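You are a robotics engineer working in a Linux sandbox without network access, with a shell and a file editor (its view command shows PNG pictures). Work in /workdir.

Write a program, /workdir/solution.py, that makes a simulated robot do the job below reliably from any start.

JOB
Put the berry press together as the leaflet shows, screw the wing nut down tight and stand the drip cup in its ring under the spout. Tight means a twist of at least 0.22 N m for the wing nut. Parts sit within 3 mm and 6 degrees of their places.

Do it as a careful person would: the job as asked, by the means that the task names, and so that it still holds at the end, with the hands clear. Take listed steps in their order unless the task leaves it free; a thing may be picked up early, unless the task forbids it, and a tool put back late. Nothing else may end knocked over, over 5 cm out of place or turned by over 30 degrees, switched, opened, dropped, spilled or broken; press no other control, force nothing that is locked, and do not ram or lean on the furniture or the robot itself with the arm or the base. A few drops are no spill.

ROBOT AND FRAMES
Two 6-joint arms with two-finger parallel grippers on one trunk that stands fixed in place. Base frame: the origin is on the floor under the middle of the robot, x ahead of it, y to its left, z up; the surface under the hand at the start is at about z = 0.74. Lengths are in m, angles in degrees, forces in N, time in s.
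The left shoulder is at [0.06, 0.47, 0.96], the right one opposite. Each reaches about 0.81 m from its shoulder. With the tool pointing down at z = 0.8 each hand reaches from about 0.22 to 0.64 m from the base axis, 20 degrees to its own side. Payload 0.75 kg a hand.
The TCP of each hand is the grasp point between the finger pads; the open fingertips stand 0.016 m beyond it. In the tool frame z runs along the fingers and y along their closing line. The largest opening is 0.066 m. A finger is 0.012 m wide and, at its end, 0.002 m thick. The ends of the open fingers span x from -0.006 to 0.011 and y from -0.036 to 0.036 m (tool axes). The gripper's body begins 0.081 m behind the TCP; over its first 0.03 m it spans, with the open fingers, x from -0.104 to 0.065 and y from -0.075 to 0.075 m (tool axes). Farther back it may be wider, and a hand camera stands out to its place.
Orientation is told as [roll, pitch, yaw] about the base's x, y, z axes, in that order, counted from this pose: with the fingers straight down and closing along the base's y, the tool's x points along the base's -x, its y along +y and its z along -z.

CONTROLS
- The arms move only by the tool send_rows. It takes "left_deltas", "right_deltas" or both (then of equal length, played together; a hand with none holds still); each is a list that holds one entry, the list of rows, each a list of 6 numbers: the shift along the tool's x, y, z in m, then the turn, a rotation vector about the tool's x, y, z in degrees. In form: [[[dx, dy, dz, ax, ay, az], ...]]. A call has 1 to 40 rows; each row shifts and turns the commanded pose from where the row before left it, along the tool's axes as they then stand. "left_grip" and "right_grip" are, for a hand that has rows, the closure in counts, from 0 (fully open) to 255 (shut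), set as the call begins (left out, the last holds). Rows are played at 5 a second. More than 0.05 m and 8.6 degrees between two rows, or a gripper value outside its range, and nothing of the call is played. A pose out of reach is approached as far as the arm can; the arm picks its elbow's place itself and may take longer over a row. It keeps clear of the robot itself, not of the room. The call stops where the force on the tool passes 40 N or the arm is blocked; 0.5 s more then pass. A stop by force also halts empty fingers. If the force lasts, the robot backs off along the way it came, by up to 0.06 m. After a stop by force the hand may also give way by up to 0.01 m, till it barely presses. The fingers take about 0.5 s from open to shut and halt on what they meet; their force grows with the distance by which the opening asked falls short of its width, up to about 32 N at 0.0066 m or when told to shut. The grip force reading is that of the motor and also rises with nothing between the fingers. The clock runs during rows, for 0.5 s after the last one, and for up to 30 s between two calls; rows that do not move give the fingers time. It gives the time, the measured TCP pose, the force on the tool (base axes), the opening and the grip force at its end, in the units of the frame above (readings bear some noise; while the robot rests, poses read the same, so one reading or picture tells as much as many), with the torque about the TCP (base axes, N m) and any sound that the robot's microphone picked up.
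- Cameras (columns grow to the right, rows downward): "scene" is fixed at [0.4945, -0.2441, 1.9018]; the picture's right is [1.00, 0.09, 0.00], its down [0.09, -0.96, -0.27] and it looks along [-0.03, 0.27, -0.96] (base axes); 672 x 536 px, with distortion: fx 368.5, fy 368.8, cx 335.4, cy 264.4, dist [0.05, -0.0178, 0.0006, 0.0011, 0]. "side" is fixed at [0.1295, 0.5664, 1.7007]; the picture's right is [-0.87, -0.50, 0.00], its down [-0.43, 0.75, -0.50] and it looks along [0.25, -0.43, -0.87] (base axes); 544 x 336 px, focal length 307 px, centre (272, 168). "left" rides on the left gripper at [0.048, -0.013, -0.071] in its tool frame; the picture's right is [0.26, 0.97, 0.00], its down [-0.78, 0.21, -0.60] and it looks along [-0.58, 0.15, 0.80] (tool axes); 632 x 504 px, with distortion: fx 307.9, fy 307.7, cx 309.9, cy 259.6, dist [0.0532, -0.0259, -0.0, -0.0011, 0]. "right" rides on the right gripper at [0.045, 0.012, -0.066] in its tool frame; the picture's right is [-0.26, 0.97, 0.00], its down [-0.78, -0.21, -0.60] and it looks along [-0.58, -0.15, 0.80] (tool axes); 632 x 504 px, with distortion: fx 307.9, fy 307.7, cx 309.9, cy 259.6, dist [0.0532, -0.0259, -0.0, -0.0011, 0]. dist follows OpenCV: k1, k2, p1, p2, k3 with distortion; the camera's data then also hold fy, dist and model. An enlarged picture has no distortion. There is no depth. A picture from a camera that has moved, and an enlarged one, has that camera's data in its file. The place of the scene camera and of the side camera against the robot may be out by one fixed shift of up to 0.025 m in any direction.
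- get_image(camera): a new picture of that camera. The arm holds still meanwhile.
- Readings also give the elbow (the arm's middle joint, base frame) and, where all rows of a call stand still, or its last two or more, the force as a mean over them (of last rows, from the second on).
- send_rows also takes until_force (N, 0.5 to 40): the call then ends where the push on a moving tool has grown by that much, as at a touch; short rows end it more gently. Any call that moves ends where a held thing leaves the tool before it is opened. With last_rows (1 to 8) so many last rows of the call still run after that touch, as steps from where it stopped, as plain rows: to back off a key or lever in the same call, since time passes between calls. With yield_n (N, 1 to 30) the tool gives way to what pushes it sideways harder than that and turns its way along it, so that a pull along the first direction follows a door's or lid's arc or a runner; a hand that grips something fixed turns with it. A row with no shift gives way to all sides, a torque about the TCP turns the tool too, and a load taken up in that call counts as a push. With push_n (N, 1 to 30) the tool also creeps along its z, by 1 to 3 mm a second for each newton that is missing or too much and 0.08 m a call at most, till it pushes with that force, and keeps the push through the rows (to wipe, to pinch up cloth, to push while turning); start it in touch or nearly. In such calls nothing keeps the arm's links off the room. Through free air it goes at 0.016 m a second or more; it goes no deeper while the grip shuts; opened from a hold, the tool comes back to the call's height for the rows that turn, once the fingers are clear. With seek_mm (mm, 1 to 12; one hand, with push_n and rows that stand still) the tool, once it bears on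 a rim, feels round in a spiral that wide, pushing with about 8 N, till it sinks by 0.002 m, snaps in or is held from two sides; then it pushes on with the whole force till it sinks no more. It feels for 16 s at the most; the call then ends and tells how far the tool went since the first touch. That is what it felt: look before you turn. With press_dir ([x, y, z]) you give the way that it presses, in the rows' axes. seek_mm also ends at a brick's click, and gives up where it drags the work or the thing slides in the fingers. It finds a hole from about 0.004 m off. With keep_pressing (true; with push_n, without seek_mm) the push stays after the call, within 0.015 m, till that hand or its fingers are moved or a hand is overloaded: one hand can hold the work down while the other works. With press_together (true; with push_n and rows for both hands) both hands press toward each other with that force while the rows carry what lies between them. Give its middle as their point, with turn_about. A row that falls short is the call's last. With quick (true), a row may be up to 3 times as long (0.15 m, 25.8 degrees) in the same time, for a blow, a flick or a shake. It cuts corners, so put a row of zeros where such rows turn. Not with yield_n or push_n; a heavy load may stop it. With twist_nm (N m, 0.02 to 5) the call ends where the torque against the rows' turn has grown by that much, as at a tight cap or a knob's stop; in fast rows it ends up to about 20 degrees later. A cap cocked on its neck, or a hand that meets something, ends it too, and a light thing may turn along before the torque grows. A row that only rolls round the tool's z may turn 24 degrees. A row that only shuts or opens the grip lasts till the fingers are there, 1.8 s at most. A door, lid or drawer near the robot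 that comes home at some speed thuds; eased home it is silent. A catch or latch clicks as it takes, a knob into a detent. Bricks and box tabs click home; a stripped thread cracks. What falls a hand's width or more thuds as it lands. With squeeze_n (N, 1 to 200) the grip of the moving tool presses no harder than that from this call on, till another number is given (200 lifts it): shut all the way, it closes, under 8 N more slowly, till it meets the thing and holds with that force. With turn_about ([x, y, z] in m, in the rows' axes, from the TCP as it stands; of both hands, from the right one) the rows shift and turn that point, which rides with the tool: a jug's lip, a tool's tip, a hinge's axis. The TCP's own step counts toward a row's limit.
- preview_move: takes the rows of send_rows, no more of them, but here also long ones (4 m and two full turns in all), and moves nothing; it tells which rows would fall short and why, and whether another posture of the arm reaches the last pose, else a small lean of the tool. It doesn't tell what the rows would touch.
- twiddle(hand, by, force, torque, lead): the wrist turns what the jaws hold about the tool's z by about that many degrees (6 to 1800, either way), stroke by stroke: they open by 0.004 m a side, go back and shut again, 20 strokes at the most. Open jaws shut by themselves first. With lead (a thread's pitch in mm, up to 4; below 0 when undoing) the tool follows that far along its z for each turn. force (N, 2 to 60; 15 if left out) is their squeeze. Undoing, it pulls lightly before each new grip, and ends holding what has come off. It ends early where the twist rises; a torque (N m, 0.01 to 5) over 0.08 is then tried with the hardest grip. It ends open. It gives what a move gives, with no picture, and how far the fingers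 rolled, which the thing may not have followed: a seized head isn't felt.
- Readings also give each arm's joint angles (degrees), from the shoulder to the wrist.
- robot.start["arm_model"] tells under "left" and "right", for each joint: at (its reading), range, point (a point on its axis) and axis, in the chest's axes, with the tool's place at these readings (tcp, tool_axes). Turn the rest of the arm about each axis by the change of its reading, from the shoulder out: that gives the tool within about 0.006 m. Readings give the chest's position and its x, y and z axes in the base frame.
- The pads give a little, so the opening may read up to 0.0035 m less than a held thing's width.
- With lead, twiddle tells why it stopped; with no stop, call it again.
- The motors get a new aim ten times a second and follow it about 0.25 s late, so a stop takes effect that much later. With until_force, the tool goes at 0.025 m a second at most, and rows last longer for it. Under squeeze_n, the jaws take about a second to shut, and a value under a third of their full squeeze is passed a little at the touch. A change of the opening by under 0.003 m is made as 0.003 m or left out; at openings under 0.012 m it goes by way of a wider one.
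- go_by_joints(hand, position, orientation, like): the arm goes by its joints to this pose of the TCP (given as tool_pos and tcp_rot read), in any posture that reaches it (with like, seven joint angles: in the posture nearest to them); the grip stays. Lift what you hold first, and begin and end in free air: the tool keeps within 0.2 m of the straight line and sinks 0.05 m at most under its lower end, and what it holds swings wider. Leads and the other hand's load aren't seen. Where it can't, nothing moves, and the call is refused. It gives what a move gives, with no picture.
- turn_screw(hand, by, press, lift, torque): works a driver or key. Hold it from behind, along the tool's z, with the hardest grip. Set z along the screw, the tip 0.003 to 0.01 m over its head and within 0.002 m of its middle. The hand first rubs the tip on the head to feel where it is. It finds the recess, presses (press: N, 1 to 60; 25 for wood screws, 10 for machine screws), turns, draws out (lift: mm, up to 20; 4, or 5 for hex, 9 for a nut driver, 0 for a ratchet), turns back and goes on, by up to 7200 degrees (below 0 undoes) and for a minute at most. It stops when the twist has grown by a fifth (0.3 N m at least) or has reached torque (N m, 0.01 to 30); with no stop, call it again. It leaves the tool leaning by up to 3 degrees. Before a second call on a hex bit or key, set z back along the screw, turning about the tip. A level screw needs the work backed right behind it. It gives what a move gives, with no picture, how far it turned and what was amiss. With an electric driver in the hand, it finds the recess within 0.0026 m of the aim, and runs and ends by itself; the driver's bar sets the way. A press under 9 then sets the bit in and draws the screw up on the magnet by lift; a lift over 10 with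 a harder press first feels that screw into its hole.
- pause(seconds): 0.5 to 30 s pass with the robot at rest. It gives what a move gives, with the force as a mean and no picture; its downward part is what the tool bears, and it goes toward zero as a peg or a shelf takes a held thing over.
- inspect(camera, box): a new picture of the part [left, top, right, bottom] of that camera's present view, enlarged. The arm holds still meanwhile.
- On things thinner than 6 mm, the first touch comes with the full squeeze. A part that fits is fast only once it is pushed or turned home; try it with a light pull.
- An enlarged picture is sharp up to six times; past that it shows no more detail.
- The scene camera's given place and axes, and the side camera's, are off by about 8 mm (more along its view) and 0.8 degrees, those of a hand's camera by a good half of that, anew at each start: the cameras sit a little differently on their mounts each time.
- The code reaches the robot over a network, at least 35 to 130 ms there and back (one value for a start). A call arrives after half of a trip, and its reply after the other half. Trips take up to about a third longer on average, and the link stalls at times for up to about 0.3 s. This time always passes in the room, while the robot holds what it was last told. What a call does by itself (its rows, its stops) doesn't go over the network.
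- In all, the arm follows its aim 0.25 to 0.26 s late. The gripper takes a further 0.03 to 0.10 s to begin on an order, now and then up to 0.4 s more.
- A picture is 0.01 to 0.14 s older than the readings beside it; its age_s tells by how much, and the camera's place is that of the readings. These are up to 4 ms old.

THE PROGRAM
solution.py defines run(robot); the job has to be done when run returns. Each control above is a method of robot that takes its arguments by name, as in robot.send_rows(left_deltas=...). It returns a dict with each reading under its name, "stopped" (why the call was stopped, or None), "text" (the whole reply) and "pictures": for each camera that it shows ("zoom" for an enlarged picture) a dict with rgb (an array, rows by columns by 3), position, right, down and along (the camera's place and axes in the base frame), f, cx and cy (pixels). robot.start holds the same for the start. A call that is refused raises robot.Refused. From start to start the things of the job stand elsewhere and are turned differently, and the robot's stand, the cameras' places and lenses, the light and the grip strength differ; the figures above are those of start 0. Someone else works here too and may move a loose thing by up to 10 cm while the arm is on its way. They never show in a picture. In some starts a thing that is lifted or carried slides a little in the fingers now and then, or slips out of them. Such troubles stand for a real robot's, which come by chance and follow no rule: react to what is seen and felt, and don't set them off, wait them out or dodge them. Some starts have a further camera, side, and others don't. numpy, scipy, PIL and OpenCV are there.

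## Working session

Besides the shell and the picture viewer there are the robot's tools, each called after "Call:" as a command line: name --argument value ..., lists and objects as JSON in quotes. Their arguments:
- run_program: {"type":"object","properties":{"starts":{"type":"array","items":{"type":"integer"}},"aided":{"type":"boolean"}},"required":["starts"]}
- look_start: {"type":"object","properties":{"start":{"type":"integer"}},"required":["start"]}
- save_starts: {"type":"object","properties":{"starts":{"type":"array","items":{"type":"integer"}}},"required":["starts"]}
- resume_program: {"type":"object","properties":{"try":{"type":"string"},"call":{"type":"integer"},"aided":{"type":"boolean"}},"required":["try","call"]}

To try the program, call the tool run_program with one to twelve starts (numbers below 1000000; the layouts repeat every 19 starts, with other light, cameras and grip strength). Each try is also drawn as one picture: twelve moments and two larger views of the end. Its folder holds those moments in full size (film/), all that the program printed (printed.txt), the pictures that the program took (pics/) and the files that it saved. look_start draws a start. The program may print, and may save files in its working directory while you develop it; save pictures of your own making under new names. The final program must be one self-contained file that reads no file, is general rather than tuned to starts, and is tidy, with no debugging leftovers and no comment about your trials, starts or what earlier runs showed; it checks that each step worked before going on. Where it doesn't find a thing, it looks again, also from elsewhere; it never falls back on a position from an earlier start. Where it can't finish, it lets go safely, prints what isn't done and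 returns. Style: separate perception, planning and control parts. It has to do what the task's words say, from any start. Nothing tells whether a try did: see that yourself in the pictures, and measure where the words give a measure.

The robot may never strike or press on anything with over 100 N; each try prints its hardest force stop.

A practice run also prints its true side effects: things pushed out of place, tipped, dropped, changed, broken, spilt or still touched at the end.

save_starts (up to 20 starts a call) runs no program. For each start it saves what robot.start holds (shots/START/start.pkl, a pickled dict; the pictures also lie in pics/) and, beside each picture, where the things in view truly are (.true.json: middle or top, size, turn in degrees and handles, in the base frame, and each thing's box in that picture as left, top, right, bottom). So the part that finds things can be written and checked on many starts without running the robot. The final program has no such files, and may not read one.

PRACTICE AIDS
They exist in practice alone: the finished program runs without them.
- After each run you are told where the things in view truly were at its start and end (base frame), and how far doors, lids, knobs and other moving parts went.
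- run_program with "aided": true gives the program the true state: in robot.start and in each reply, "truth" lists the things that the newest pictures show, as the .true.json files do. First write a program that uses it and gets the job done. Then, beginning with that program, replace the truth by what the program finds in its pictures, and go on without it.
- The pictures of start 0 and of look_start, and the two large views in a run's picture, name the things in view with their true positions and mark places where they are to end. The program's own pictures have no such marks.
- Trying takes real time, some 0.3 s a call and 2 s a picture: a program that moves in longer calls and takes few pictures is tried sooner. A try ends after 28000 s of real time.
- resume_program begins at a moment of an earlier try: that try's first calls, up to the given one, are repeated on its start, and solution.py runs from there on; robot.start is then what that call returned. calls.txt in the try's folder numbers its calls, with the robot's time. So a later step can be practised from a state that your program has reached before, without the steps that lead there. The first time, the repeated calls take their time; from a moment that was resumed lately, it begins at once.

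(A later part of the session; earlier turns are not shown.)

```bash
cd /workdir; wc -l src/*.py; ls runs | tail -12; cat runs/028_start14/log.txt | cut -c1-220 | head -120
```

```text
    35 src/00_head.py
   263 src/10_geometry.py
    78 src/15_kinematics.py
   145 src/20_models.py
   356 src/30_vision.py
    28 src/32_mosaic.py
    46 src/35_calibration.py
   120 src/36_world.py
   140 src/37_detect.py
   207 src/38_eyes.py
    61 src/40_goals.py
   507 src/42_planner.py
   210 src/50_arm.py
   447 src/60_job.py
  2643 total
024_start3
024_start9
025_start9
026_start9
027_start19
027_start21
027_start22
027_start28
028_start14
028_start16
028_start18
028_start5
[59 c21] survey [] 16
[67 c22]   miss left [-6.0, -18.0, -12.9] [3.4, -1.1, -0.0, -2.3, 1.0, 2.1] [-3.1, 0.9, -0.4, 2.4, -0.1, -1.8] [-17.0, 22.0, 69.0, -27.0, 96.0, -2.0]
[69 c24]   creep [0.7, -0.1, 0.0]mm [0.0, 0.1, -0.1]deg
[72 c27]   creep [-0.4, -0.2, -0.0]mm [0.1, -0.0, -0.1]deg
[78 c31]   creep [0.4, -0.9, 0.2]mm [0.1, -0.1, -0.0]deg
[78 c31] mount left 1.0 [-1.5, -1.6, 0.5]mm [0.2, -0.1, -0.2]deg
[78 c31] press 0.81 0.81 [15.0, 19.3, -7.6]mm [2.4, -0.6, 0.7]deg [0.2, 0.33, 0.38]
[78 c31] offsets left [-0.6, -0.3, 0.7, -2.2, -0.1, 0.8] [-22.0, 28.0, 68.0, -34.0, 98.0, 0.0]
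[78 c31] press 0.83 0.79 [-1.2, 2.8, -3.6]mm [0.5, 0.2, -0.0]deg [0.33, 0.19, 0.26]
[78 c31] offsets left [-0.8, -0.3, 0.3, -2.1, -0.1, 0.4] [-63.0, -1.0, 122.0, 34.0, 30.0, -126.0]
[79 c31] press 0.88 0.86 [0.6, -1.9, -0.8]mm [-0.0, 0.1, -0.2]deg [0.27, 0.13, 0.22]
[79 c31] offsets left [-0.8, -0.3, 0.2, -2.1, 0.1, 0.4] [-84.0, 35.0, 84.0, 60.0, 87.0, 98.0]
[85 c34]   miss right [-14.5, 20.4, 1.9] [-3.7, -1.1, 2.3, 3.2, -0.5, -2.3] [3.5, 0.7, -1.7, -3.5, 0.7, 2.5] [48.0, 21.0, 73.0, 13.0, 63.0, -2.0]
[87 c36]   creep [0.1, 0.7, 0.2]mm [-0.1, -0.0, 0.1]deg
[91 c39]   creep [0.0, 0.5, -0.1]mm [0.0, -0.1, 0.1]deg
[94 c42] mount right 1.0 [-3.5, -1.8, 0.5]mm [-0.3, -0.1, 0.2]deg
[94 c42] press 0.82 0.84 [7.7, 32.1, 16.9]mm [3.2, -2.0, 4.1]deg [0.23, 0.21, 0.27]
[94 c42] offsets right [-0.1, -0.4, 1.3, -1.7, 1.9, 4.2] [52.0, 25.0, 76.0, 14.0, 62.0, 1.0]
[94 c42] press 0.85 0.82 [0.8, 1.3, -5.1]mm [-0.5, 0.5, 1.3]deg [0.24, 0.16, 0.23]
[95 c42] offsets right [0.1, -0.1, 0.4, -2.2, 2.6, 4.9] [77.0, 44.0, 54.0, -50.0, 66.0, -131.0]
[95 c42] press 0.85 0.88 [0.5, -0.9, -1.9]mm [-0.2, 0.1, 0.5]deg [0.29, 0.18, 0.24]
[95 c42] offsets right [0.2, 0.1, 0.1, -2.3, 2.8, 4.9] [74.0, 20.0, 110.0, -113.0, 32.0, -85.0]
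[102 c42] ===== DRAG at[61,1]:r 1.7 r14 t40 by[-28.0, -28.0]
[110 c46]   creep [-0.6, 0.4, -0.2]mm [0.1, -0.1, 0.1]deg
[110 c46] see spacer block 0.79 0.99 [1.6, 1.6, 0.7]mm [0.4, -0.3, 0.1]deg
[115 c46] chain DRAG at[61,1]:r 1.8 r20 t40 by[-28.0, -28.0]
[118 c49] see spacer block 0.7 0.96 [0.3, -0.8, 0.9]mm [-0.4, 0.5, -0.0]deg
[119 c51] drag from [-2.1, -3.7, 5.1] [-11.9, -9.5, 2.8] [40.2, 64.2, 48.0, 6.2, 28.9, 170.9] [-28.3, -28.3, 0.0]
[120 c52] drag [4.3, 1.4, 0.5] [-7.5, -5.9, 6.1]
[121 c53] drag [3.4, 1.9, 0.5] [11.4, 8.7, 0.2]
[123 c54] drag [-1.1, -0.2, -8.9] [11.6, 9.0, -4.7]
[124 c55] drag [-1.5, 1.6, -10.0] [11.9, 9.3, -5.7]
[125 c57]   creep [-0.4, 0.4, -0.0]mm [0.1, -0.1, 0.1]deg
[141 c77] follow 0.87 [-0.1, -0.1, -0.0]mm [0.0, 0.0, -0.1]deg
[169 c77] survey [] 16
[171 c77] ===== DRAG at[61,0]:r 1.5 r14 t40 by[-28.0, -28.0]
[181 c78]   miss right [-21.4, 32.4, 2.6] [-3.8, -0.3, 1.0, 2.7, -0.4, -2.5] [3.5, 0.2, -0.7, -3.5, 0.1, 2.4] [38.0, 39.0, 69.0, 4.0, 32.0, 160.0]
[182 c80]   creep [-0.2, 0.5, -0.1]mm [0.1, -0.1, 0.1]deg
[182 c80] see spacer block 0.75 0.99 [2.1, 1.5, 0.5]mm [0.3, -0.5, -0.0]deg
[185 c80] chain DRAG at[61,1]:r 1.6 r14 t40 by[-28.0, -28.0]
[188 c83]   creep [-0.1, 0.7, 0.2]mm [0.2, -0.1, 0.1]deg
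[188 c83] see spacer block 0.7 0.97 [-0.4, -0.6, 1.1]mm [-0.0, 0.5, -0.0]deg
[190 c85] drag from [-1.2, -3.9, 3.9] [-11.8, -10.0, 3.4] [40.0, 64.2, 48.3, 6.3, 28.3, 171.2] [-28.3, -28.3, 0.0]
[191 c86] drag [2.9, 1.6, 0.3] [-7.4, -5.5, 6.1]
[193 c87] drag [1.1, 2.0, 0.7] [12.4, 9.9, -1.0]
[194 c88] drag [0.0, 0.9, -3.4] [10.6, 7.1, -2.3]
[195 c89] drag [-2.4, 0.4, -10.3] [11.3, 8.9, -5.8]
[196 c91]   creep [-0.5, 0.2, -0.2]mm [0.1, -0.1, 0.2]deg
[211 c111] follow 0.88 [-0.1, -0.1, -0.0]mm [0.0, 0.0, -0.1]deg
[232 c111] survey [] 16
```

```bash
cd /workdir; cat src/60_job.py
```

```text
# ======================================================================================
# Control: the steps of the job
# ======================================================================================

PARKED = {"left": np.array([35, -30, 75, 0, 100, 0]) * DEG, "right": np.array([-35, -30, 75, 0, 100, 0]) * DEG}

FINAL_TWIST = 0.40  # N m: well over the leaflet's 0.22, and too little to drag the press along

SEARCH_POINTS = np.array([(x, y, TABLE_Z) for x, y in ((0.3, 0.1), (0.3, 0.45), (0.55, 0.5), (0.58, 0.2))])

TRIAL_SPOTS = [radius * MM * np.array([math.cos(2.4 * k), math.sin(2.4 * k)])
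               for k, radius in enumerate((0, 0, 1, 1, 1.2, 1.4, 0, 1.6, 1.8, 2, 1, 2.2, 2.4, 2.6, 1.5, 2.8, 3, 3.2))]


class Job:
    def __init__(self, robot):
        self.arms = {hand: Arm(robot, hand) for hand in HANDS}
        self.eyes = Eyes(robot)
        self.world, self.planner, self.active = None, None, None
        self.goals, self.tight, self.drags = [], False, 0

    def travel(self, arm, q):
        """Moves an arm through free air, once the other is out of the way."""
        if self.active is not arm:
            self.park()
        self.active = arm
        if np.isnan(q).any():
            raise Trouble(f"the {arm.name} arm cannot reach")
        arm.follow(self.planner.route(arm, q))

    def park(self):
        """Takes the working arm out of the way and out of the scene camera's view."""
        arm = self.active
        if arm is not None:
            if not arm.has_part():
                arm.held, end = None, self.planner.way_out(arm)
                if end is not None:
                    arm.through([end], free=False)
            arm.follow(self.planner.route(arm, PARKED[arm.name]))
            arm.anchor()
        self.active = None

    def prepare(self):
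        """Clears the view, surveys the table and measures the errors of both arms."""
        if self.world is None:
            for arm in self.arms.values():
                arm.follow([arm.q - np.array([0, 8, 0, 0, 0, 0]) * DEG, PARKED[arm.name]])
            self.eyes.survey()
            self.world = self.eyes.world
            self.planner = Planner(self.world, {hand: arm.kin for hand, arm in self.arms.items()})
        for arm in self.arms.values():
            arm.calibration = self.world.calibration
            self.calibrate(arm)
        for hand, arm in self.arms.items():
            arm.kin = self.planner.kinematics[hand] = arm.kin.with_limits(arm.offsets, arm.offsets)
        self.eyes.settle_survey()
        self.goals = [goal for step in leaflet_goals(self.world.press) for goal in self.planner.hardest_first(step)]
        return True

    def calibrate(self, arm):
        """Looks at the press from three different postures, and from more if it is hard to make out."""
        visited, good = [], 0
        for distances in ((0.30, 0.26, 0.28), (0.24, 0.33)):
            looks = []
            for distance in distances:
                visited.append(self.planner.new_vantage(arm, apply(self.world.press, DISH_FLOOR * Z), distance, visited))
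                self.travel(arm, visited[-1])
                looks.append((self.eyes.hand_view(arm), copy.copy(arm)))
            self.eyes.learn_mount(arm, [view for view, _ in looks])
            for view, then in looks:
                then.camera = arm.camera
                good += self.eyes.calibrate(then, view)
                log("offsets", arm.name, r1(arm.offsets, 1 / DEG), r1(then.q, 1 / DEG, 0))  #D
            if good >= 2:
                return
        raise Trouble(f"the {arm.name} hand's camera does not find the press")

    def approach(self, plan, parts):
        """Has a chain of holds planned for one of the parts, and goes over it with a hand near that part.

        Returns the chain, or None if there is none.
        """
        chain, planner = plan(parts), self.planner.stretched()
        for _ in range(4):
            if chain is None:
                break
            log("=====", describe(chain))  #D
            take = chain[0]
            arm, part, tool = self.arms[take.hand], take.site, take.tool(take.pose)
            self.travel(arm, planner.stand_off(arm, take))
            part.fresh = False
            self.eyes.see_part(arm, part, neighbours=True)
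            chain = plan([part], [arm.name], tool) or plan(parts)
            if chain and (chain[0].hand, chain[0].site) == (arm.name, part):
                take = chain[0]
                near = shifted(take.tool(take.pose), 1.2 * APPROACH * take.room)
                if (np.linalg.norm(step_between(tool, near)[3:]) > 25 * DEG
                        or planner.line_gap(arm, near, take.opening) < 2 * MM):
                    self.travel(arm, planner.stand_off(arm, take))
                log("chain", describe(chain))  #D
                return chain
        return None

    def reach(self, take):
        """Brings the fingers to just in front of a part, after a last look at it; returns the tool's pose on it."""
        arm, part = self.arms[take.hand], take.site
        relative = inverse(part.T) @ take.pose
        arm.set_opening(take.opening)
        arm.through([shifted(take.tool(take.pose), share * APPROACH * take.room) for share in (1.2, 1)], 20 * MM)
        self.eyes.see_part(arm, part)
        check_truth(self, part, "near")  #D
        tool = take.tool(part.T @ relative)
        arm.through([shifted(tool, distance * MM * take.room) for distance in (30, 18)])
        arm.through([shifted(tool, 6 * MM * take.room)])
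        return tool

    def drag(self, hold):
        """Rests the shut fingertips on a part and slides it along the table."""
        arm, tool = self.arms[hold.hand], self.reach(hold)
        pressed = shifted(tool, -DRAG_DEPTH * Z)
        log("drag from", r1(arm.miss(tool, FINGERTIP)), r1(arm.force, 1), r1(arm.q, 1 / DEG), r1(hold.lift[0]))  #D
        arm.through([tool, pressed], 4 * MM, free=False)
        for share in np.linspace(0, 1, 5)[1:]:
            log("drag", r1(arm.miss(shifted(tool, (share - 0.25) * hold.lift[0]), FINGERTIP)), r1(arm.force, 1))  #D
            arm.through([shifted(pressed, share * hold.lift[0])], 5 * MM, free=False)
        snap("dragged", self.eyes.hand_view(arm), [])  #D
        arm.through([shifted(tool, hold.lift[0] + APPROACH * Z)], free=False)
        self.survey(hold.site.kind)

    def pick(self, take):
        """Takes up a part."""
        arm, part = self.arms[take.hand], take.site
        part.T = take.pose
        tool = self.reach(take)
        arm.through([tool], free=False)
        log("at part", r1(arm.pose[:3, :3].T @ arm.miss(tool, PAD)))  #D
        arm.close(take.width, 12 if part.kind is CUP else 200)
        log("closed", r1([arm.opening, take.width]))  #D
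        if not -4.5 * MM < arm.opening - take.width < 3 * MM:
            arm.set_opening(take.opening)
            arm.through([shifted(tool, APPROACH * take.room)], free=False)
            self.world.letdowns.append(part)
            raise Trouble(f"the fingers did not close on the {part.kind.name}")
        arm.held, arm.grasp, arm.pinch = part, pinched(part, inverse(part.T) @ arm.pose, take.grasp), take.width
        arm.through([shifted(tool, step) for step in take.lift], free=False)

    def sight(self, arm, put):
        """Looks at the held part and the press; returns the part's seat as it appears to this arm."""
        for _ in range(2):
            view = self.eyes.hand_view(arm)
            held = self.eyes.see_held(arm, view)
            press = self.eyes.see_press(arm, view) if put.site.in_press else None
            keep_look(self, arm, view, press)  #D
            if press is None:
                return put.pose
            if press.quality > 0.5 and held:
                return press.T @ inverse(self.world.press) @ put.pose
        raise Trouble(f"the {arm.held.kind.name} and its place cannot be made out")

    def hover(self, arm, put):
        """Carries the held part to the start of its approach; returns its seat as seen from there."""
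        first = put.site.approach[0]
        self.travel(arm, arm.kin.solve(arm.holding_at(shifted(put.pose, first), 8 * MM)))
        arm.through([arm.holding_at(shifted(put.pose, first))])
        return self.sight(arm, put)

    def feel_in(self, arm, put, seat):
        """Tries spots round the seat, lightly, till the part passes the rim; returns the seat where it did."""
        entry = put.site.entry
        for k, aside in enumerate(TRIAL_SPOTS):
            spot = seat @ frame([*aside, 0])
            for height in (6, 3, 1) if k % 3 == 0 else (3, 1):
                arm.through([arm.holding_at(spot, entry + height * MM)])
            log("try", k, off(arm, seat))  #D
            if arm.lower(spot, max(entry - 11 * MM, -3 * MM)) < entry - min(6 * MM, 0.6 * entry):
                log("in", k, off(arm, seat))  #D
                return spot
            arm.through([arm.holding_at(spot, entry + (6 if k % 3 < 2 else 10) * MM)], 4 * MM, free=False)
            if k % 3 == 2:
                seat = self.sight(arm, put)
        raise Trouble(f"the {arm.held.kind.name} does not go in")

    def insert(self, arm, put, seat):
        """Takes the held part from the start of its approach down onto its seat."""
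        goal = put.site
        arm.through([arm.holding_at(shifted(seat, shift)) for shift in goal.approach[:-1]])
        arm.through([arm.holding_at(shifted(seat, goal.approach[-1]))])
        seat = self.sight(arm, put)
        checkpoint(self, goal.name, put=put, seat=seat)  #D
        if goal.in_press:
            seat = self.feel_in(arm, put, seat)
            if arm.height_over(seat) > 8 * MM:
                arm.lower(seat, 4 * MM, 12 * MM)
        height = arm.lower(seat, -3 * MM if goal.in_press else -24 * MM)
        log("down", off(arm, seat))  #D
        if goal.in_press and height > 7 * MM:
            raise Trouble(f"the {goal.kind.name} does not go all the way down")
        if height < -15 * MM:
            raise Trouble(f"nothing bears the {goal.kind.name} there")
        arm.through([arm.holding_at(seat, height - 1 * MM)], free=False)

    def put(self, put, goal):
        """Leaves the held part where planned. If it has moved in the fingers, its way to the goal is planned anew."""
        arm = self.arms[put.hand]
        for _ in range(3):
            seat = self.hover(arm, put)
            slip = step_between(put.grasp @ frame(PAD), arm.grasp @ frame(PAD))
            log("slip", rs(slip))  #D
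            if np.linalg.norm(slip[:3]) < 4 * MM and np.linalg.norm(slip[3:]) < 5 * DEG:
                break
            planned, put = put, self.planner.plan_held(arm, goal) or put
            log("anew", describe([put]))  #D
            if put is planned:
                break
        else:
            seat = self.hover(arm, put)
        try:
            self.insert(arm, put, seat)
        except Trouble:
            arm.through([arm.holding_at(shifted(seat, shift)) for shift in put.site.approach[::-1]], free=False)
            raise
        self.let_go(arm, put)

    def let_go(self, arm, put):
        part, goal, tool = arm.held, put.site, arm.aimed_pose
        part.T = put.pose if goal.in_press else self.world.rest(part.kind, arm.held_pose, 9 * Z)
        part.placed, part.fresh, arm.held, goal.part = goal.in_press, False, None, part
        arm.set_opening(put.opening)
        arm.through([shifted(tool, APPROACH * put.room)], free=False)
        if goal.in_press and not self.eyes.sits(arm, part):
            self.inspect(arm, goal)

    def inspect(self, arm, goal):
        """Looks from elsewhere at a part that was not seen to sit. If it then turns up loose, its goal is open again."""
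        part, visited = goal.part, [arm.q]
        for _ in range(2):
            visited.append(self.planner.new_vantage(arm, part.middle, 0.2, visited))
            self.travel(arm, visited[-1])
            if self.eyes.sits(arm, part):
                return
        log("DOUBT", goal.name)  #D
        part.placed = False
        self.survey()
        if sum(other.kind is part.kind for other in self.world.parts) == part.kind.count:
            goal.part = None
            raise Trouble(f"the {part.kind.name} has not stayed in its place")
        part.placed, goal.doubtful = True, True
        self.world.parts.append(part)

    def run_down(self, arm, crank, nut):
        """Cranks the nut down its thread till about a turn is left; returns its foot as it appears to this arm."""
        T = self.eyes.see_nut(arm, nut)
        angle = heading(T) + 90 * DEG
        angle += math.pi * (np.dot([math.cos(angle), math.sin(angle), 0], crank.axes[:, 2]) < 0)
        for rise in (40, 22, 0):
            arm.through([crank.tool(T[:3, 3] + rise * MM * Z, angle)], free=rise > 0)
        for _ in range(9):
            turns = min((nut.T[2, 3] - self.world.press[2, 3] - STACK_TOP - 2.2 * MM) / PITCH, 1)
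            if turns < 0.1:
                return T[:3, 3]
            shares = np.linspace(0, turns, math.ceil(36 * turns) + 1)[1:]
            arm.through([crank.tool(T[:3, 3] - share * PITCH * Z, angle - share * 2 * math.pi) for share in shares],
                        10 * MM, free=False)
            angle -= turns * 2 * math.pi
            T = self.eyes.see_nut(arm, nut)
            if abs(wrap(angle - 12 * DEG - heading(T), math.pi)) > 35 * DEG:
                raise Trouble("the wing nut has not followed the fingertips")
        raise Trouble("the wing nut does not go down its thread")

    def draw_tight(self, arm, crank, foot, friction):
        """Pushes the wing on in short steps, each from where the fingertips have got to, till the twist is high enough."""
        bias, swing = friction
        twist, spun, before = 0.0, 0.0, apply(arm.pose, FINGERTIP) - foot
        for _ in range(110):
            lever_arm = apply(arm.pose, FINGERTIP) - foot
            angle, radius = math.atan2(lever_arm[1], lever_arm[0]), np.linalg.norm(lever_arm[:2])
            ahead = np.array([math.sin(angle), -math.cos(angle), 0])
            twist = radius * ((bias - arm.force) @ ahead - abs(swing @ ahead))
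            spun, before = spun + (lever_arm - before) @ ahead / crank.RADIUS, lever_arm
            log("  draw", round(angle / DEG), round(spun / DEG), r1([radius, lever_arm[2]]), "twist", round(twist, 2), r1(arm.force, 1), r1(arm.miss(arm.aimed_pose, FINGERTIP)))  #D
            if twist > FINAL_TWIST:
                return
            if spun > 2.2 * 2 * math.pi or np.linalg.norm(arm.miss(arm.aimed_pose, FINGERTIP)) > 75 * MM:
                break
            stray = crank.tip(foot - Z * PITCH * min(spun / (2 * math.pi), 1), angle) - foot - lever_arm
            stride = 6.5 * MM if twist < 0.15 else (6.5 - 3.5 * abs(unit(swing) @ ahead)) * MM
            arm.through([shifted(arm.aimed_pose, stride * ahead + 0.5 * stray)], free=False)
        raise Trouble("the wing nut does not get tight")

    def tighten(self, nut):
        """Screws the nut down with the shut fingertips behind one of its wings."""
        crank = self.planner.crank(nut.T[:3, 3])
        arm = self.arms[crank.hand]
        over = crank.tool(nut.T[:3, 3] + 40 * MM * Z, math.atan2(*(nut.T[:3, 3] - arm.kin.shoulder)[1::-1]))
        self.travel(arm, arm.kin.solve(over))
        arm.set_opening(0)
        friction = arm.friction()
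        try:
            self.draw_tight(arm, crank, self.run_down(arm, crank, nut), friction)
        finally:
            eased = shifted(arm.pose, 4 * MM * unit(np.cross(Z, arm.pose[:3, 3] - nut.middle)))
            arm.through([eased], free=False)
            arm.through([shifted(eased, 40 * MM * Z), over], free=False)
        self.eyes.see_nut(arm, nut)
        if nut.T[2, 3] - self.world.press[2, 3] > STACK_TOP + 2 * MM:
            raise Trouble("the wing nut is stuck above the washer")
        self.tight = True
        self.survey()
        return True

    def next_goal(self, kind):
        return next(goal for goal in self.goals if goal.kind is kind and goal.part is None)

    def carry(self, parts, planner=None, away=()):
        """Takes one of the parts one stage on its way; tells whether there was a way."""
        goal = self.next_goal(parts[0].kind)
        chain = self.approach(functools.partial((planner or self.planner).plan, goal, away=away), parts)
        if chain:
            self.pick(chain[0])
            self.put(chain[1], goal)
        return bool(chain)

    def pull(self, parts):
        """Drags one of the parts into reach; tells whether there was a way. Every third turn is left to other means."""
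        self.drags += 1
        chain = self.drags % 3 and self.approach(self.planner.drag, parts)
        if chain:
            self.drag(chain[0])
        return bool(chain)

    def make_room(self, parts, goal):
        """Carries off a part that may be in the way; tells whether there was one."""
        others, points = self.planner.in_the_way(parts, goal)
        return any(self.carry([other], away=points) for other in others[:4])

    def find(self, kind):
        """The loose parts of a kind. If none is known, looks again from above and then with the hands' cameras."""
        if not self.world.loose(kind):
            self.survey(kind)
        for arm, point in itertools.product(self.arms.values(), SEARCH_POINTS):
            if self.world.loose(kind):
                break
            with contextlib.suppress(Trouble):
                side = np.sign(arm.kin.shoulder[1])
                self.travel(arm, self.planner.new_vantage(arm, point * [1, side, 1], 0.3, []))
                arm.set_opening(FULL_OPENING)
                self.eyes.search(arm, kind)
        if not self.world.loose(kind):
            raise Missing(f"no {kind.name} is to be found")
        return self.world.loose(kind)

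    def advance(self, goal):
        """Makes one move toward a goal; tells whether it is met."""
        if goal.part is None:
            parts = self.find(goal.kind)
            if not (self.carry(parts) or self.pull(parts) or self.carry(parts, self.planner.stretched())
                    or self.make_room(parts, goal)):
                raise Missing(f"no {goal.kind.name} can be brought to its place")
        return goal.part is not None

    def look_ahead(self):
        """Gets a part out from behind the press while it can still be reached; tells whether all is done that can be."""
        return not any(self.carry([part], away=[self.world.press[:3, 3]]) or self.pull([part])
                       for part in self.planner.shadowed(self.goals))

    def recover(self, direct):
        """Gets back to a known state: a held part is put down, or else the table is looked over again."""
        arm = self.active
        if arm is not None and arm.has_part():
            goal = self.next_goal(arm.held.kind)
            put = self.planner.plan_held(arm, goal, direct and goal is next(g for g in self.goals if g.part is None))
            if put is None:
                raise Trouble(f"there is no place for the {goal.kind.name}")
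            self.put(put, goal)
        elif self.world is not None:
            self.survey()

    def survey(self, wanted=None):
        """Clears the view and looks the table over again."""
        self.park()
        before = self.world.press
        self.eyes.survey(wanted)
        for goal in self.goals:
            goal.seat = self.world.press @ inverse(before) @ goal.seat

    def persist(self, name, step, tries):
        """Repeats a step till it tells that it is done, and recovers from trouble on the way."""
        troubles, upset = [], False
        for _ in range(tries):
            try:
                if upset:
                    self.recover(direct=len(troubles) % 2)
                upset = False
                if step():
                    return
            except (Trouble, np.linalg.LinAlgError) as trouble:
                print(f"{name}: {trouble}")
                log("TROUBLE", name, trouble)  #D
                troubles, upset = troubles + [trouble], True
                if sum(isinstance(earlier, Missing) for earlier in troubles) == 3:
                    break
        raise Trouble(f"{name} did not work out")

    def assemble(self):
        self.persist("looking round", self.prepare, 3)
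        checkpoint(self, "ready")  #D
        with contextlib.suppress(Trouble):
            self.persist("looking ahead", self.look_ahead, 8)
        for goal in self.goals:
            log("#####", goal.name)  #D
            self.persist(goal.name, functools.partial(self.advance, goal), 20)
            if goal.kind is NUT:
                checkpoint(self, "nut on")  #D
                self.persist("tightening", functools.partial(self.tighten, goal.part), 5)

    def finish(self):
        """Sets down what a hand still holds, takes the hands clear and tells what is not done."""
        for _ in range(2):
            with contextlib.suppress(Trouble):
                if self.active is not None and self.active.has_part():
                    self.recover(direct=False)
        with contextlib.suppress(Trouble):
            self.park()
        undone = [goal.name for goal in self.goals if goal.part is None] if self.goals else ["all steps"]
        undone += ["tightening the wing nut"] * (not self.tight)
        unsure = [goal.name for goal in self.goals if goal.doubtful]
        print("Not done: " + ", ".join(undone) if undone else "The press is together, the nut is tight, the cup is in its ring.")
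        if unsure:
            print("Built in, but not seen to sit: " + ", ".join(unsure))


def pinched(part, touch, planned):
    """The tool's pose in a part's frame once the fingers have squared and centred the part between them."""
    if part.kind.fold:
        touch = turned_about(touch, apply(touch, PAD), turn_vector(turn_between(touch[:3, 1], planned[:3, 1])))
    across = touch[:3, 1]
    return shifted(touch, across * (across @ (apply(planned, PAD) - apply(touch, PAD))))


def run(robot):
    job = Job(robot)
    try:
        job.assemble()
    except Trouble as trouble:
        print(f"Giving up: {trouble}")
    finally:
        job.finish()
```

```bash
cd /workdir; cat src/50_arm.py; cat runs/028_start18/log.txt | cut -c1-200 | grep -v -E "creep|offsets|press 0|mount" | head -90
```

```text
# ======================================================================================
# Control: moving one arm
# ======================================================================================

class Arm:
    """Moves one arm along paths of true joint angles.

    The joints are soft and stick, so each motor is aimed a little ahead of its joint:
    by half its dead band toward where it is going, and by a learnt sag.
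    """

    HALF_BAND = np.array([0.08, 0.75, 0.40, 0.25, 0.18, 0.22]) * DEG

    def __init__(self, robot, name):
        self.robot, self.name = robot, name
        self.kin = Kinematics(robot.start["arm_model"][name], robot.start["chest position"])
        self.calibration, self.limits = None, (self.kin.low + 1.7 * DEG, self.kin.high - 1.7 * DEG)
        self._note(robot.start)
        self.command, self.aim = self.read_pose, self.kin.solve(self.read_pose)
        self.camera = self.given_camera = inverse(self.read_pose) @ camera_frame(robot.start["pictures"][name])
        self.sag, self.side, self.adrift = np.zeros(6), np.zeros(6), False
        self.held, self.grasp, self.pinch = None, None, 0.0

    def _note(self, reply):
        self.read_pose = tool_frame(reply[self.name + "_tool_pos"], reply[self.name + "_tcp_rot"])
        self.opening, self.force = reply[self.name + "_width"], np.array(reply[self.name + "_contact_force"])
        self.joint_readings = list(reply[self.name + "_joint angles"])

    def picture(self):
        """A picture of the hand's camera. Its data also tell where the arm has come to rest."""
        picture = self.robot.get_image(camera=self.name)["pictures"][self.name]
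        check_creep(self, picture)  #D
        self.read_pose = camera_frame(picture) @ inverse(self.given_camera)
        return picture

    @property
    def offsets(self):
        return np.zeros(6) if self.calibration is None else self.calibration.offsets[self.name]

    @property
    def q(self):
        fine = self.kin.solve(self.read_pose)
        return (self.kin.joints(self.joint_readings) if np.isnan(fine).any() else fine) + self.offsets

    @property
    def pose(self):
        return self.kin.forward(self.q)

    @property
    def aimed_q(self):
        return self.aim + self.offsets

    @property
    def aimed_pose(self):
        return self.kin.forward(self.aimed_q)

    @property
    def held_pose(self):
        return self.pose @ inverse(self.grasp)

    def _send(self, commands, rest, **options):
        rows = []
        for T in commands:
            step, self.command = inverse(self.command) @ T, T
            rows.append([*step[:3, 3].tolist(), *(turn_vector(step[:3, :3]) / DEG).tolist()])
        rows += [[0.0] * 6] * rest
        for first in range(0, len(rows), 40):
            try:
                reply = self.robot.send_rows(**{self.name + "_deltas": [rows[first:first + 40]]}, **options)
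            except self.robot.Refused as refusal:
                self._resync()
                raise Trouble(f"the {self.name} arm refused a move: {refusal}") from refusal
            self._note(reply)
            if reply["stopped"] or "out of reach" in reply["text"]:
                log("STOP", reply["text"][:400])  #D
                self._resync()
                raise Trouble(f"the {self.name} arm stopped: {reply['stopped'] or 'out of reach'}")

    def _resync(self):
        """Takes up the command from where the arm is, after it has not done what was sent."""
        self.command, self.aim = self.read_pose, self.q - self.offsets
        self.sag, self.side, self.adrift = np.zeros(6), np.zeros(6), True

    def anchor(self):
        """Makes the command exactly known again after a stop, by an absolute move on the spot in free air."""
        if self.adrift:
            angles = Rotation.from_matrix(self.command[:3, :3] @ TOOL_DOWN).as_euler("xyz", degrees=True)
            before = self.read_pose  #D
            with contextlib.suppress(self.robot.Refused):
                self._note(self.robot.go_by_joints(hand=self.name, position=self.command[:3, 3].tolist(),
                                                   orientation=angles.tolist(), like=self.joint_readings))
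                self.adrift = False
            log("anchor", rs(step_between(before, self.read_pose)), rs(step_between(self.command, self.read_pose)))  #D

    def follow(self, path, stride=30 * MM, free=True, rest=3):
        """Goes through a list of joint vectors, at most a stride for each row.

        In free air the arm learns its sag from where it ends, and on a long way also shortly before.
        """
        path = np.asarray(path) - self.offsets
        if np.isnan(path).any():
            raise Trouble(f"the {self.name} arm cannot reach")
        rows = self._paced(self.aim, path, stride)
        if free and len(rows) * stride > 0.2:
            self._play(rows[:-3], free, rest)
            rows = self._paced(self.aim, rows[-3:], stride)
        self._play(rows, free, rest)

    def _play(self, rows, free, rest):
        commands, anchor = [], self.q - self.offsets if free else self.aim
        for q in rows:
            going = np.abs(q - anchor) > 0.12 * DEG
            self.side, anchor = np.where(going, np.sign(q - anchor), self.side), np.where(going, q, anchor)
            commands.append(self.kin.forward(np.clip(q + self.sag + self.side * self.HALF_BAND, *self.limits)))
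        self.aim = rows[-1]
        self._send(self._within_limits(commands), rest)
        if free:
            miss = self.aimed_q - self.q
            if np.linalg.norm(self.miss(self.aimed_pose, PAD)) > 14 * MM: log("  miss", self.name, r1(self.miss(self.aimed_pose, PAD)), r1(miss, 1 / DEG), r1(self.sag, 1 / DEG), r1(self.q, 1 / DEG, 0))  #D
            if np.linalg.norm(self.miss(self.aimed_pose, PAD)) > 55 * MM:
                self._resync()
                raise Trouble(f"the {self.name} arm did not get there")
            self.sag = np.clip(self.sag + 0.7 * miss, -3.5 * DEG, 3.5 * DEG)

    def _paced(self, start, path, stride):
        """Joint vectors, one for each row, that start and end gently."""
        fine = [start]
        for q in path:
            count = int(np.abs(q - fine[-1]).max() / (3 * DEG)) + 1
            fine += list(np.linspace(fine[-1], q, count + 1)[1:])
        fine = np.array(fine)
        places = np.array([self.kin.forward(q)[:3, 3] for q in fine])
        lengths = np.maximum(np.linalg.norm(np.diff(places, axis=0), axis=1),
                             np.abs(np.diff(fine, axis=0)).max(1) * 0.2) + 1e-9
        marks = np.r_[0, np.cumsum(lengths)]
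        speeds = np.ones(math.ceil(marks[-1] / stride) + (marks[-1] > stride))
        speeds[[0, -1]] = 0.5
        wanted = np.cumsum(speeds) / speeds.sum() * marks[-1]
        return np.stack([np.interp(wanted, marks, joint) for joint in fine.T], 1)

    def _within_limits(self, commands):
        """Splits the steps that are longer than a row may be."""
        result = []
        for T in commands:
            last = result[-1] if result else self.command
            step = step_between(last, T)
            count = int(max(np.linalg.norm(step[:3]) / (48 * MM), np.linalg.norm(step[3:]) / (8.4 * DEG))) + 1
            result += [moved(last, step * (k + 1) / count) for k in range(count)]
        return result

    def straight(self, poses):
        """Whether the joints can follow a dense row of poses."""
        path = self.kin.solve(np.array(poses))
        return np.all(np.abs(np.diff(path, axis=0)) < 30 * DEG) and self.kin.margin(path[1:]).min() > -2 * DEG

    def through(self, poses, stride=12 * MM, free=True, rest=3):
        """Goes on straight lines through the poses."""
        fine = [self.aimed_pose]
        for T in poses:
            fine += between(fine[-1], T, 8 * MM)
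        if not self.straight(fine):
            raise Trouble(f"the {self.name} arm cannot reach")
        self.follow(self.kin.solve(np.array(fine[1:])), stride, free, rest)

    def miss(self, T, point):
        """How far a point that rides with the tool is from where it would be at pose T."""
        return apply(self.pose, point) - apply(T, point)

    def friction(self):
        """Feels in free air what the joints add to the force reading: its mean, and its swing with the way of moving."""
        start, forces = self.aimed_pose, []
        outward = unit((start[:3, 3] - self.kin.shoulder) * [1, 1, 0])
        for distance in (-12, 3, 9, -5, -11):
            self.through([shifted(start, distance * MM * outward)], free=False)
            forces.append(self.force)
        log("friction", r1(forces, 1))  #D
        return np.mean(forces[1:], axis=0), (np.sum(forces[3:], axis=0) - np.sum(forces[1:3], axis=0)) / 4

    def has_part(self):
        return self.held is not None and self.opening > max(self.pinch - 5 * MM, 0.5 * MM)

    def holding_at(self, seat, height=0.0):
        """The tool's pose that holds the part at a height over a seat."""
        return shifted(seat, height * Z) @ self.grasp

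    def height_over(self, seat):
        return self.held_pose[2, 3] - seat[2, 3]

    def lower(self, seat, bottom, stride=4 * MM):
        """Lowers the held part step by step toward a height over a seat, till something bears it.

        Returns the height that it has reached.
        """
        aimed, unloaded = (self.aimed_pose @ inverse(self.grasp) - seat)[2, 3], self.force[2]
        for height in np.linspace(aimed, bottom, max(1, math.ceil((aimed - bottom) / stride)) + 1)[1:]:
            self.through([self.holding_at(seat, height)], stride / 2, free=False)
            lag, load = self.height_over(seat) - height, self.force[2] - unloaded
            log("   lower", r1([height, lag]), round(load, 1))  #D
            if lag > 6 * MM or (lag > 2.5 * MM and load > 6):
                break
        return self.height_over(seat)

    def set_opening(self, opening):
        counts = int(np.clip(round(255 * (1 - opening / FULL_OPENING)), 0, 255))
        self._send([], 3, **{self.name + "_grip": counts})

    def close(self, width, force=200):
        """Shuts the fingers on a part, the last millimetres gently."""
        self.set_opening(width + 4 * MM)
        self._send([], 7, squeeze_n=force, **{self.name + "_grip": 255})
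[56 c17] survey [('stave', 0.67)] 16
[63 c18]   miss left [-13.2, -16.9, -6.0] [3.5, -0.3, -0.4, -2.3, 0.8, 1.6] [-3.4, 0.3, -0.5, 2.6, -0.2, -1.9] [-39.0, 21.0, 64.0, -10.0, 87.0, 4.0]
[82 c30]   miss right [-12.8, 13.9, -1.2] [-3.0, -0.8, 0.4, 2.3, -0.2, -1.4] [2.9, 0.5, -0.7, -2.3, 0.1, 1.4] [63.0, 17.0, 80.0, -26.0, 71.0, 6.0]
[96 c38] ===== DRAG at[76,-33]:r 1.3 r11 t40 by[-40.0, 0.0]
[100 c41] see wing nut 0.86 0.94 [1.1, -0.6, -0.9]mm [-0.6, -0.8, 0.2]deg
[101 c41] chain DRAG at[76,-33]:r 1.3 r11 t40 by[-37.0, -15.0]
[104 c44] see wing nut 0.89 0.72 [0.2, -0.3, 0.2]mm [-0.1, 0.1, 0.4]deg
[106 c46] drag from [-3.7, 0.8, 5.6] [-15.9, -3.6, 3.3] [13.5, 61.7, 50.7, -17.3, 29.7, 115.1] [-37.0, -15.3, 0.0]
[107 c47] drag [3.4, 0.7, 1.3] [-11.7, -2.8, 7.0]
[108 c48] drag [4.1, 2.9, 1.2] [16.1, 3.8, -1.9]
[109 c49] drag [1.6, -0.5, -6.1] [13.5, 3.0, -4.5]
[110 c50] drag [-0.8, 0.3, -10.4] [15.3, 4.1, -5.8]
[125 c68] follow 0.86 [-0.3, 0.1, 0.0]mm [-0.0, -0.0, 0.1]deg
[154 c68] survey [] 16
[155 c68] ===== DRAG at[76,-33]:r 1.3 r11 t40 by[-40.0, 0.0]
[164 c69]   miss right [-3.3, 36.6, -4.7] [-3.6, -1.0, 0.9, 2.2, -0.3, -1.5] [3.5, 0.5, -1.0, -3.2, 0.0, 1.8] [15.0, 38.0, 69.0, -20.0, 37.0, 110.0]
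[165 c71] see wing nut 0.91 0.88 [1.6, -0.8, -2.0]mm [-0.6, -0.9, 0.3]deg
[166 c71] chain DRAG at[77,-33]:r 1.3 r11 t40 by[-40.0, 0.0]
[168 c74] see wing nut 0.89 0.66 [-0.2, -0.2, 1.4]mm [0.0, 0.2, 0.5]deg
[169 c76] drag from [-3.6, -0.1, 4.3] [-15.4, -4.5, 3.0] [13.7, 62.0, 50.2, -16.9, 29.9, 114.8] [-40.0, 0.0, 0.0]
[171 c77] drag [3.5, 1.1, 1.1] [-13.8, -3.0, 7.5]
[172 c78] drag [4.9, -0.4, 1.3] [17.7, 4.2, -3.3]
[173 c79] drag [4.6, 0.0, -1.0] [14.6, 3.2, -2.3]
[174 c80] drag [-0.8, 2.8, -9.6] [14.1, 4.9, -6.6]
[188 c98] follow 0.87 [-0.2, 0.1, 0.0]mm [-0.0, -0.0, 0.1]deg
[212 c98] survey [('wing n', 0.48)] 16
```

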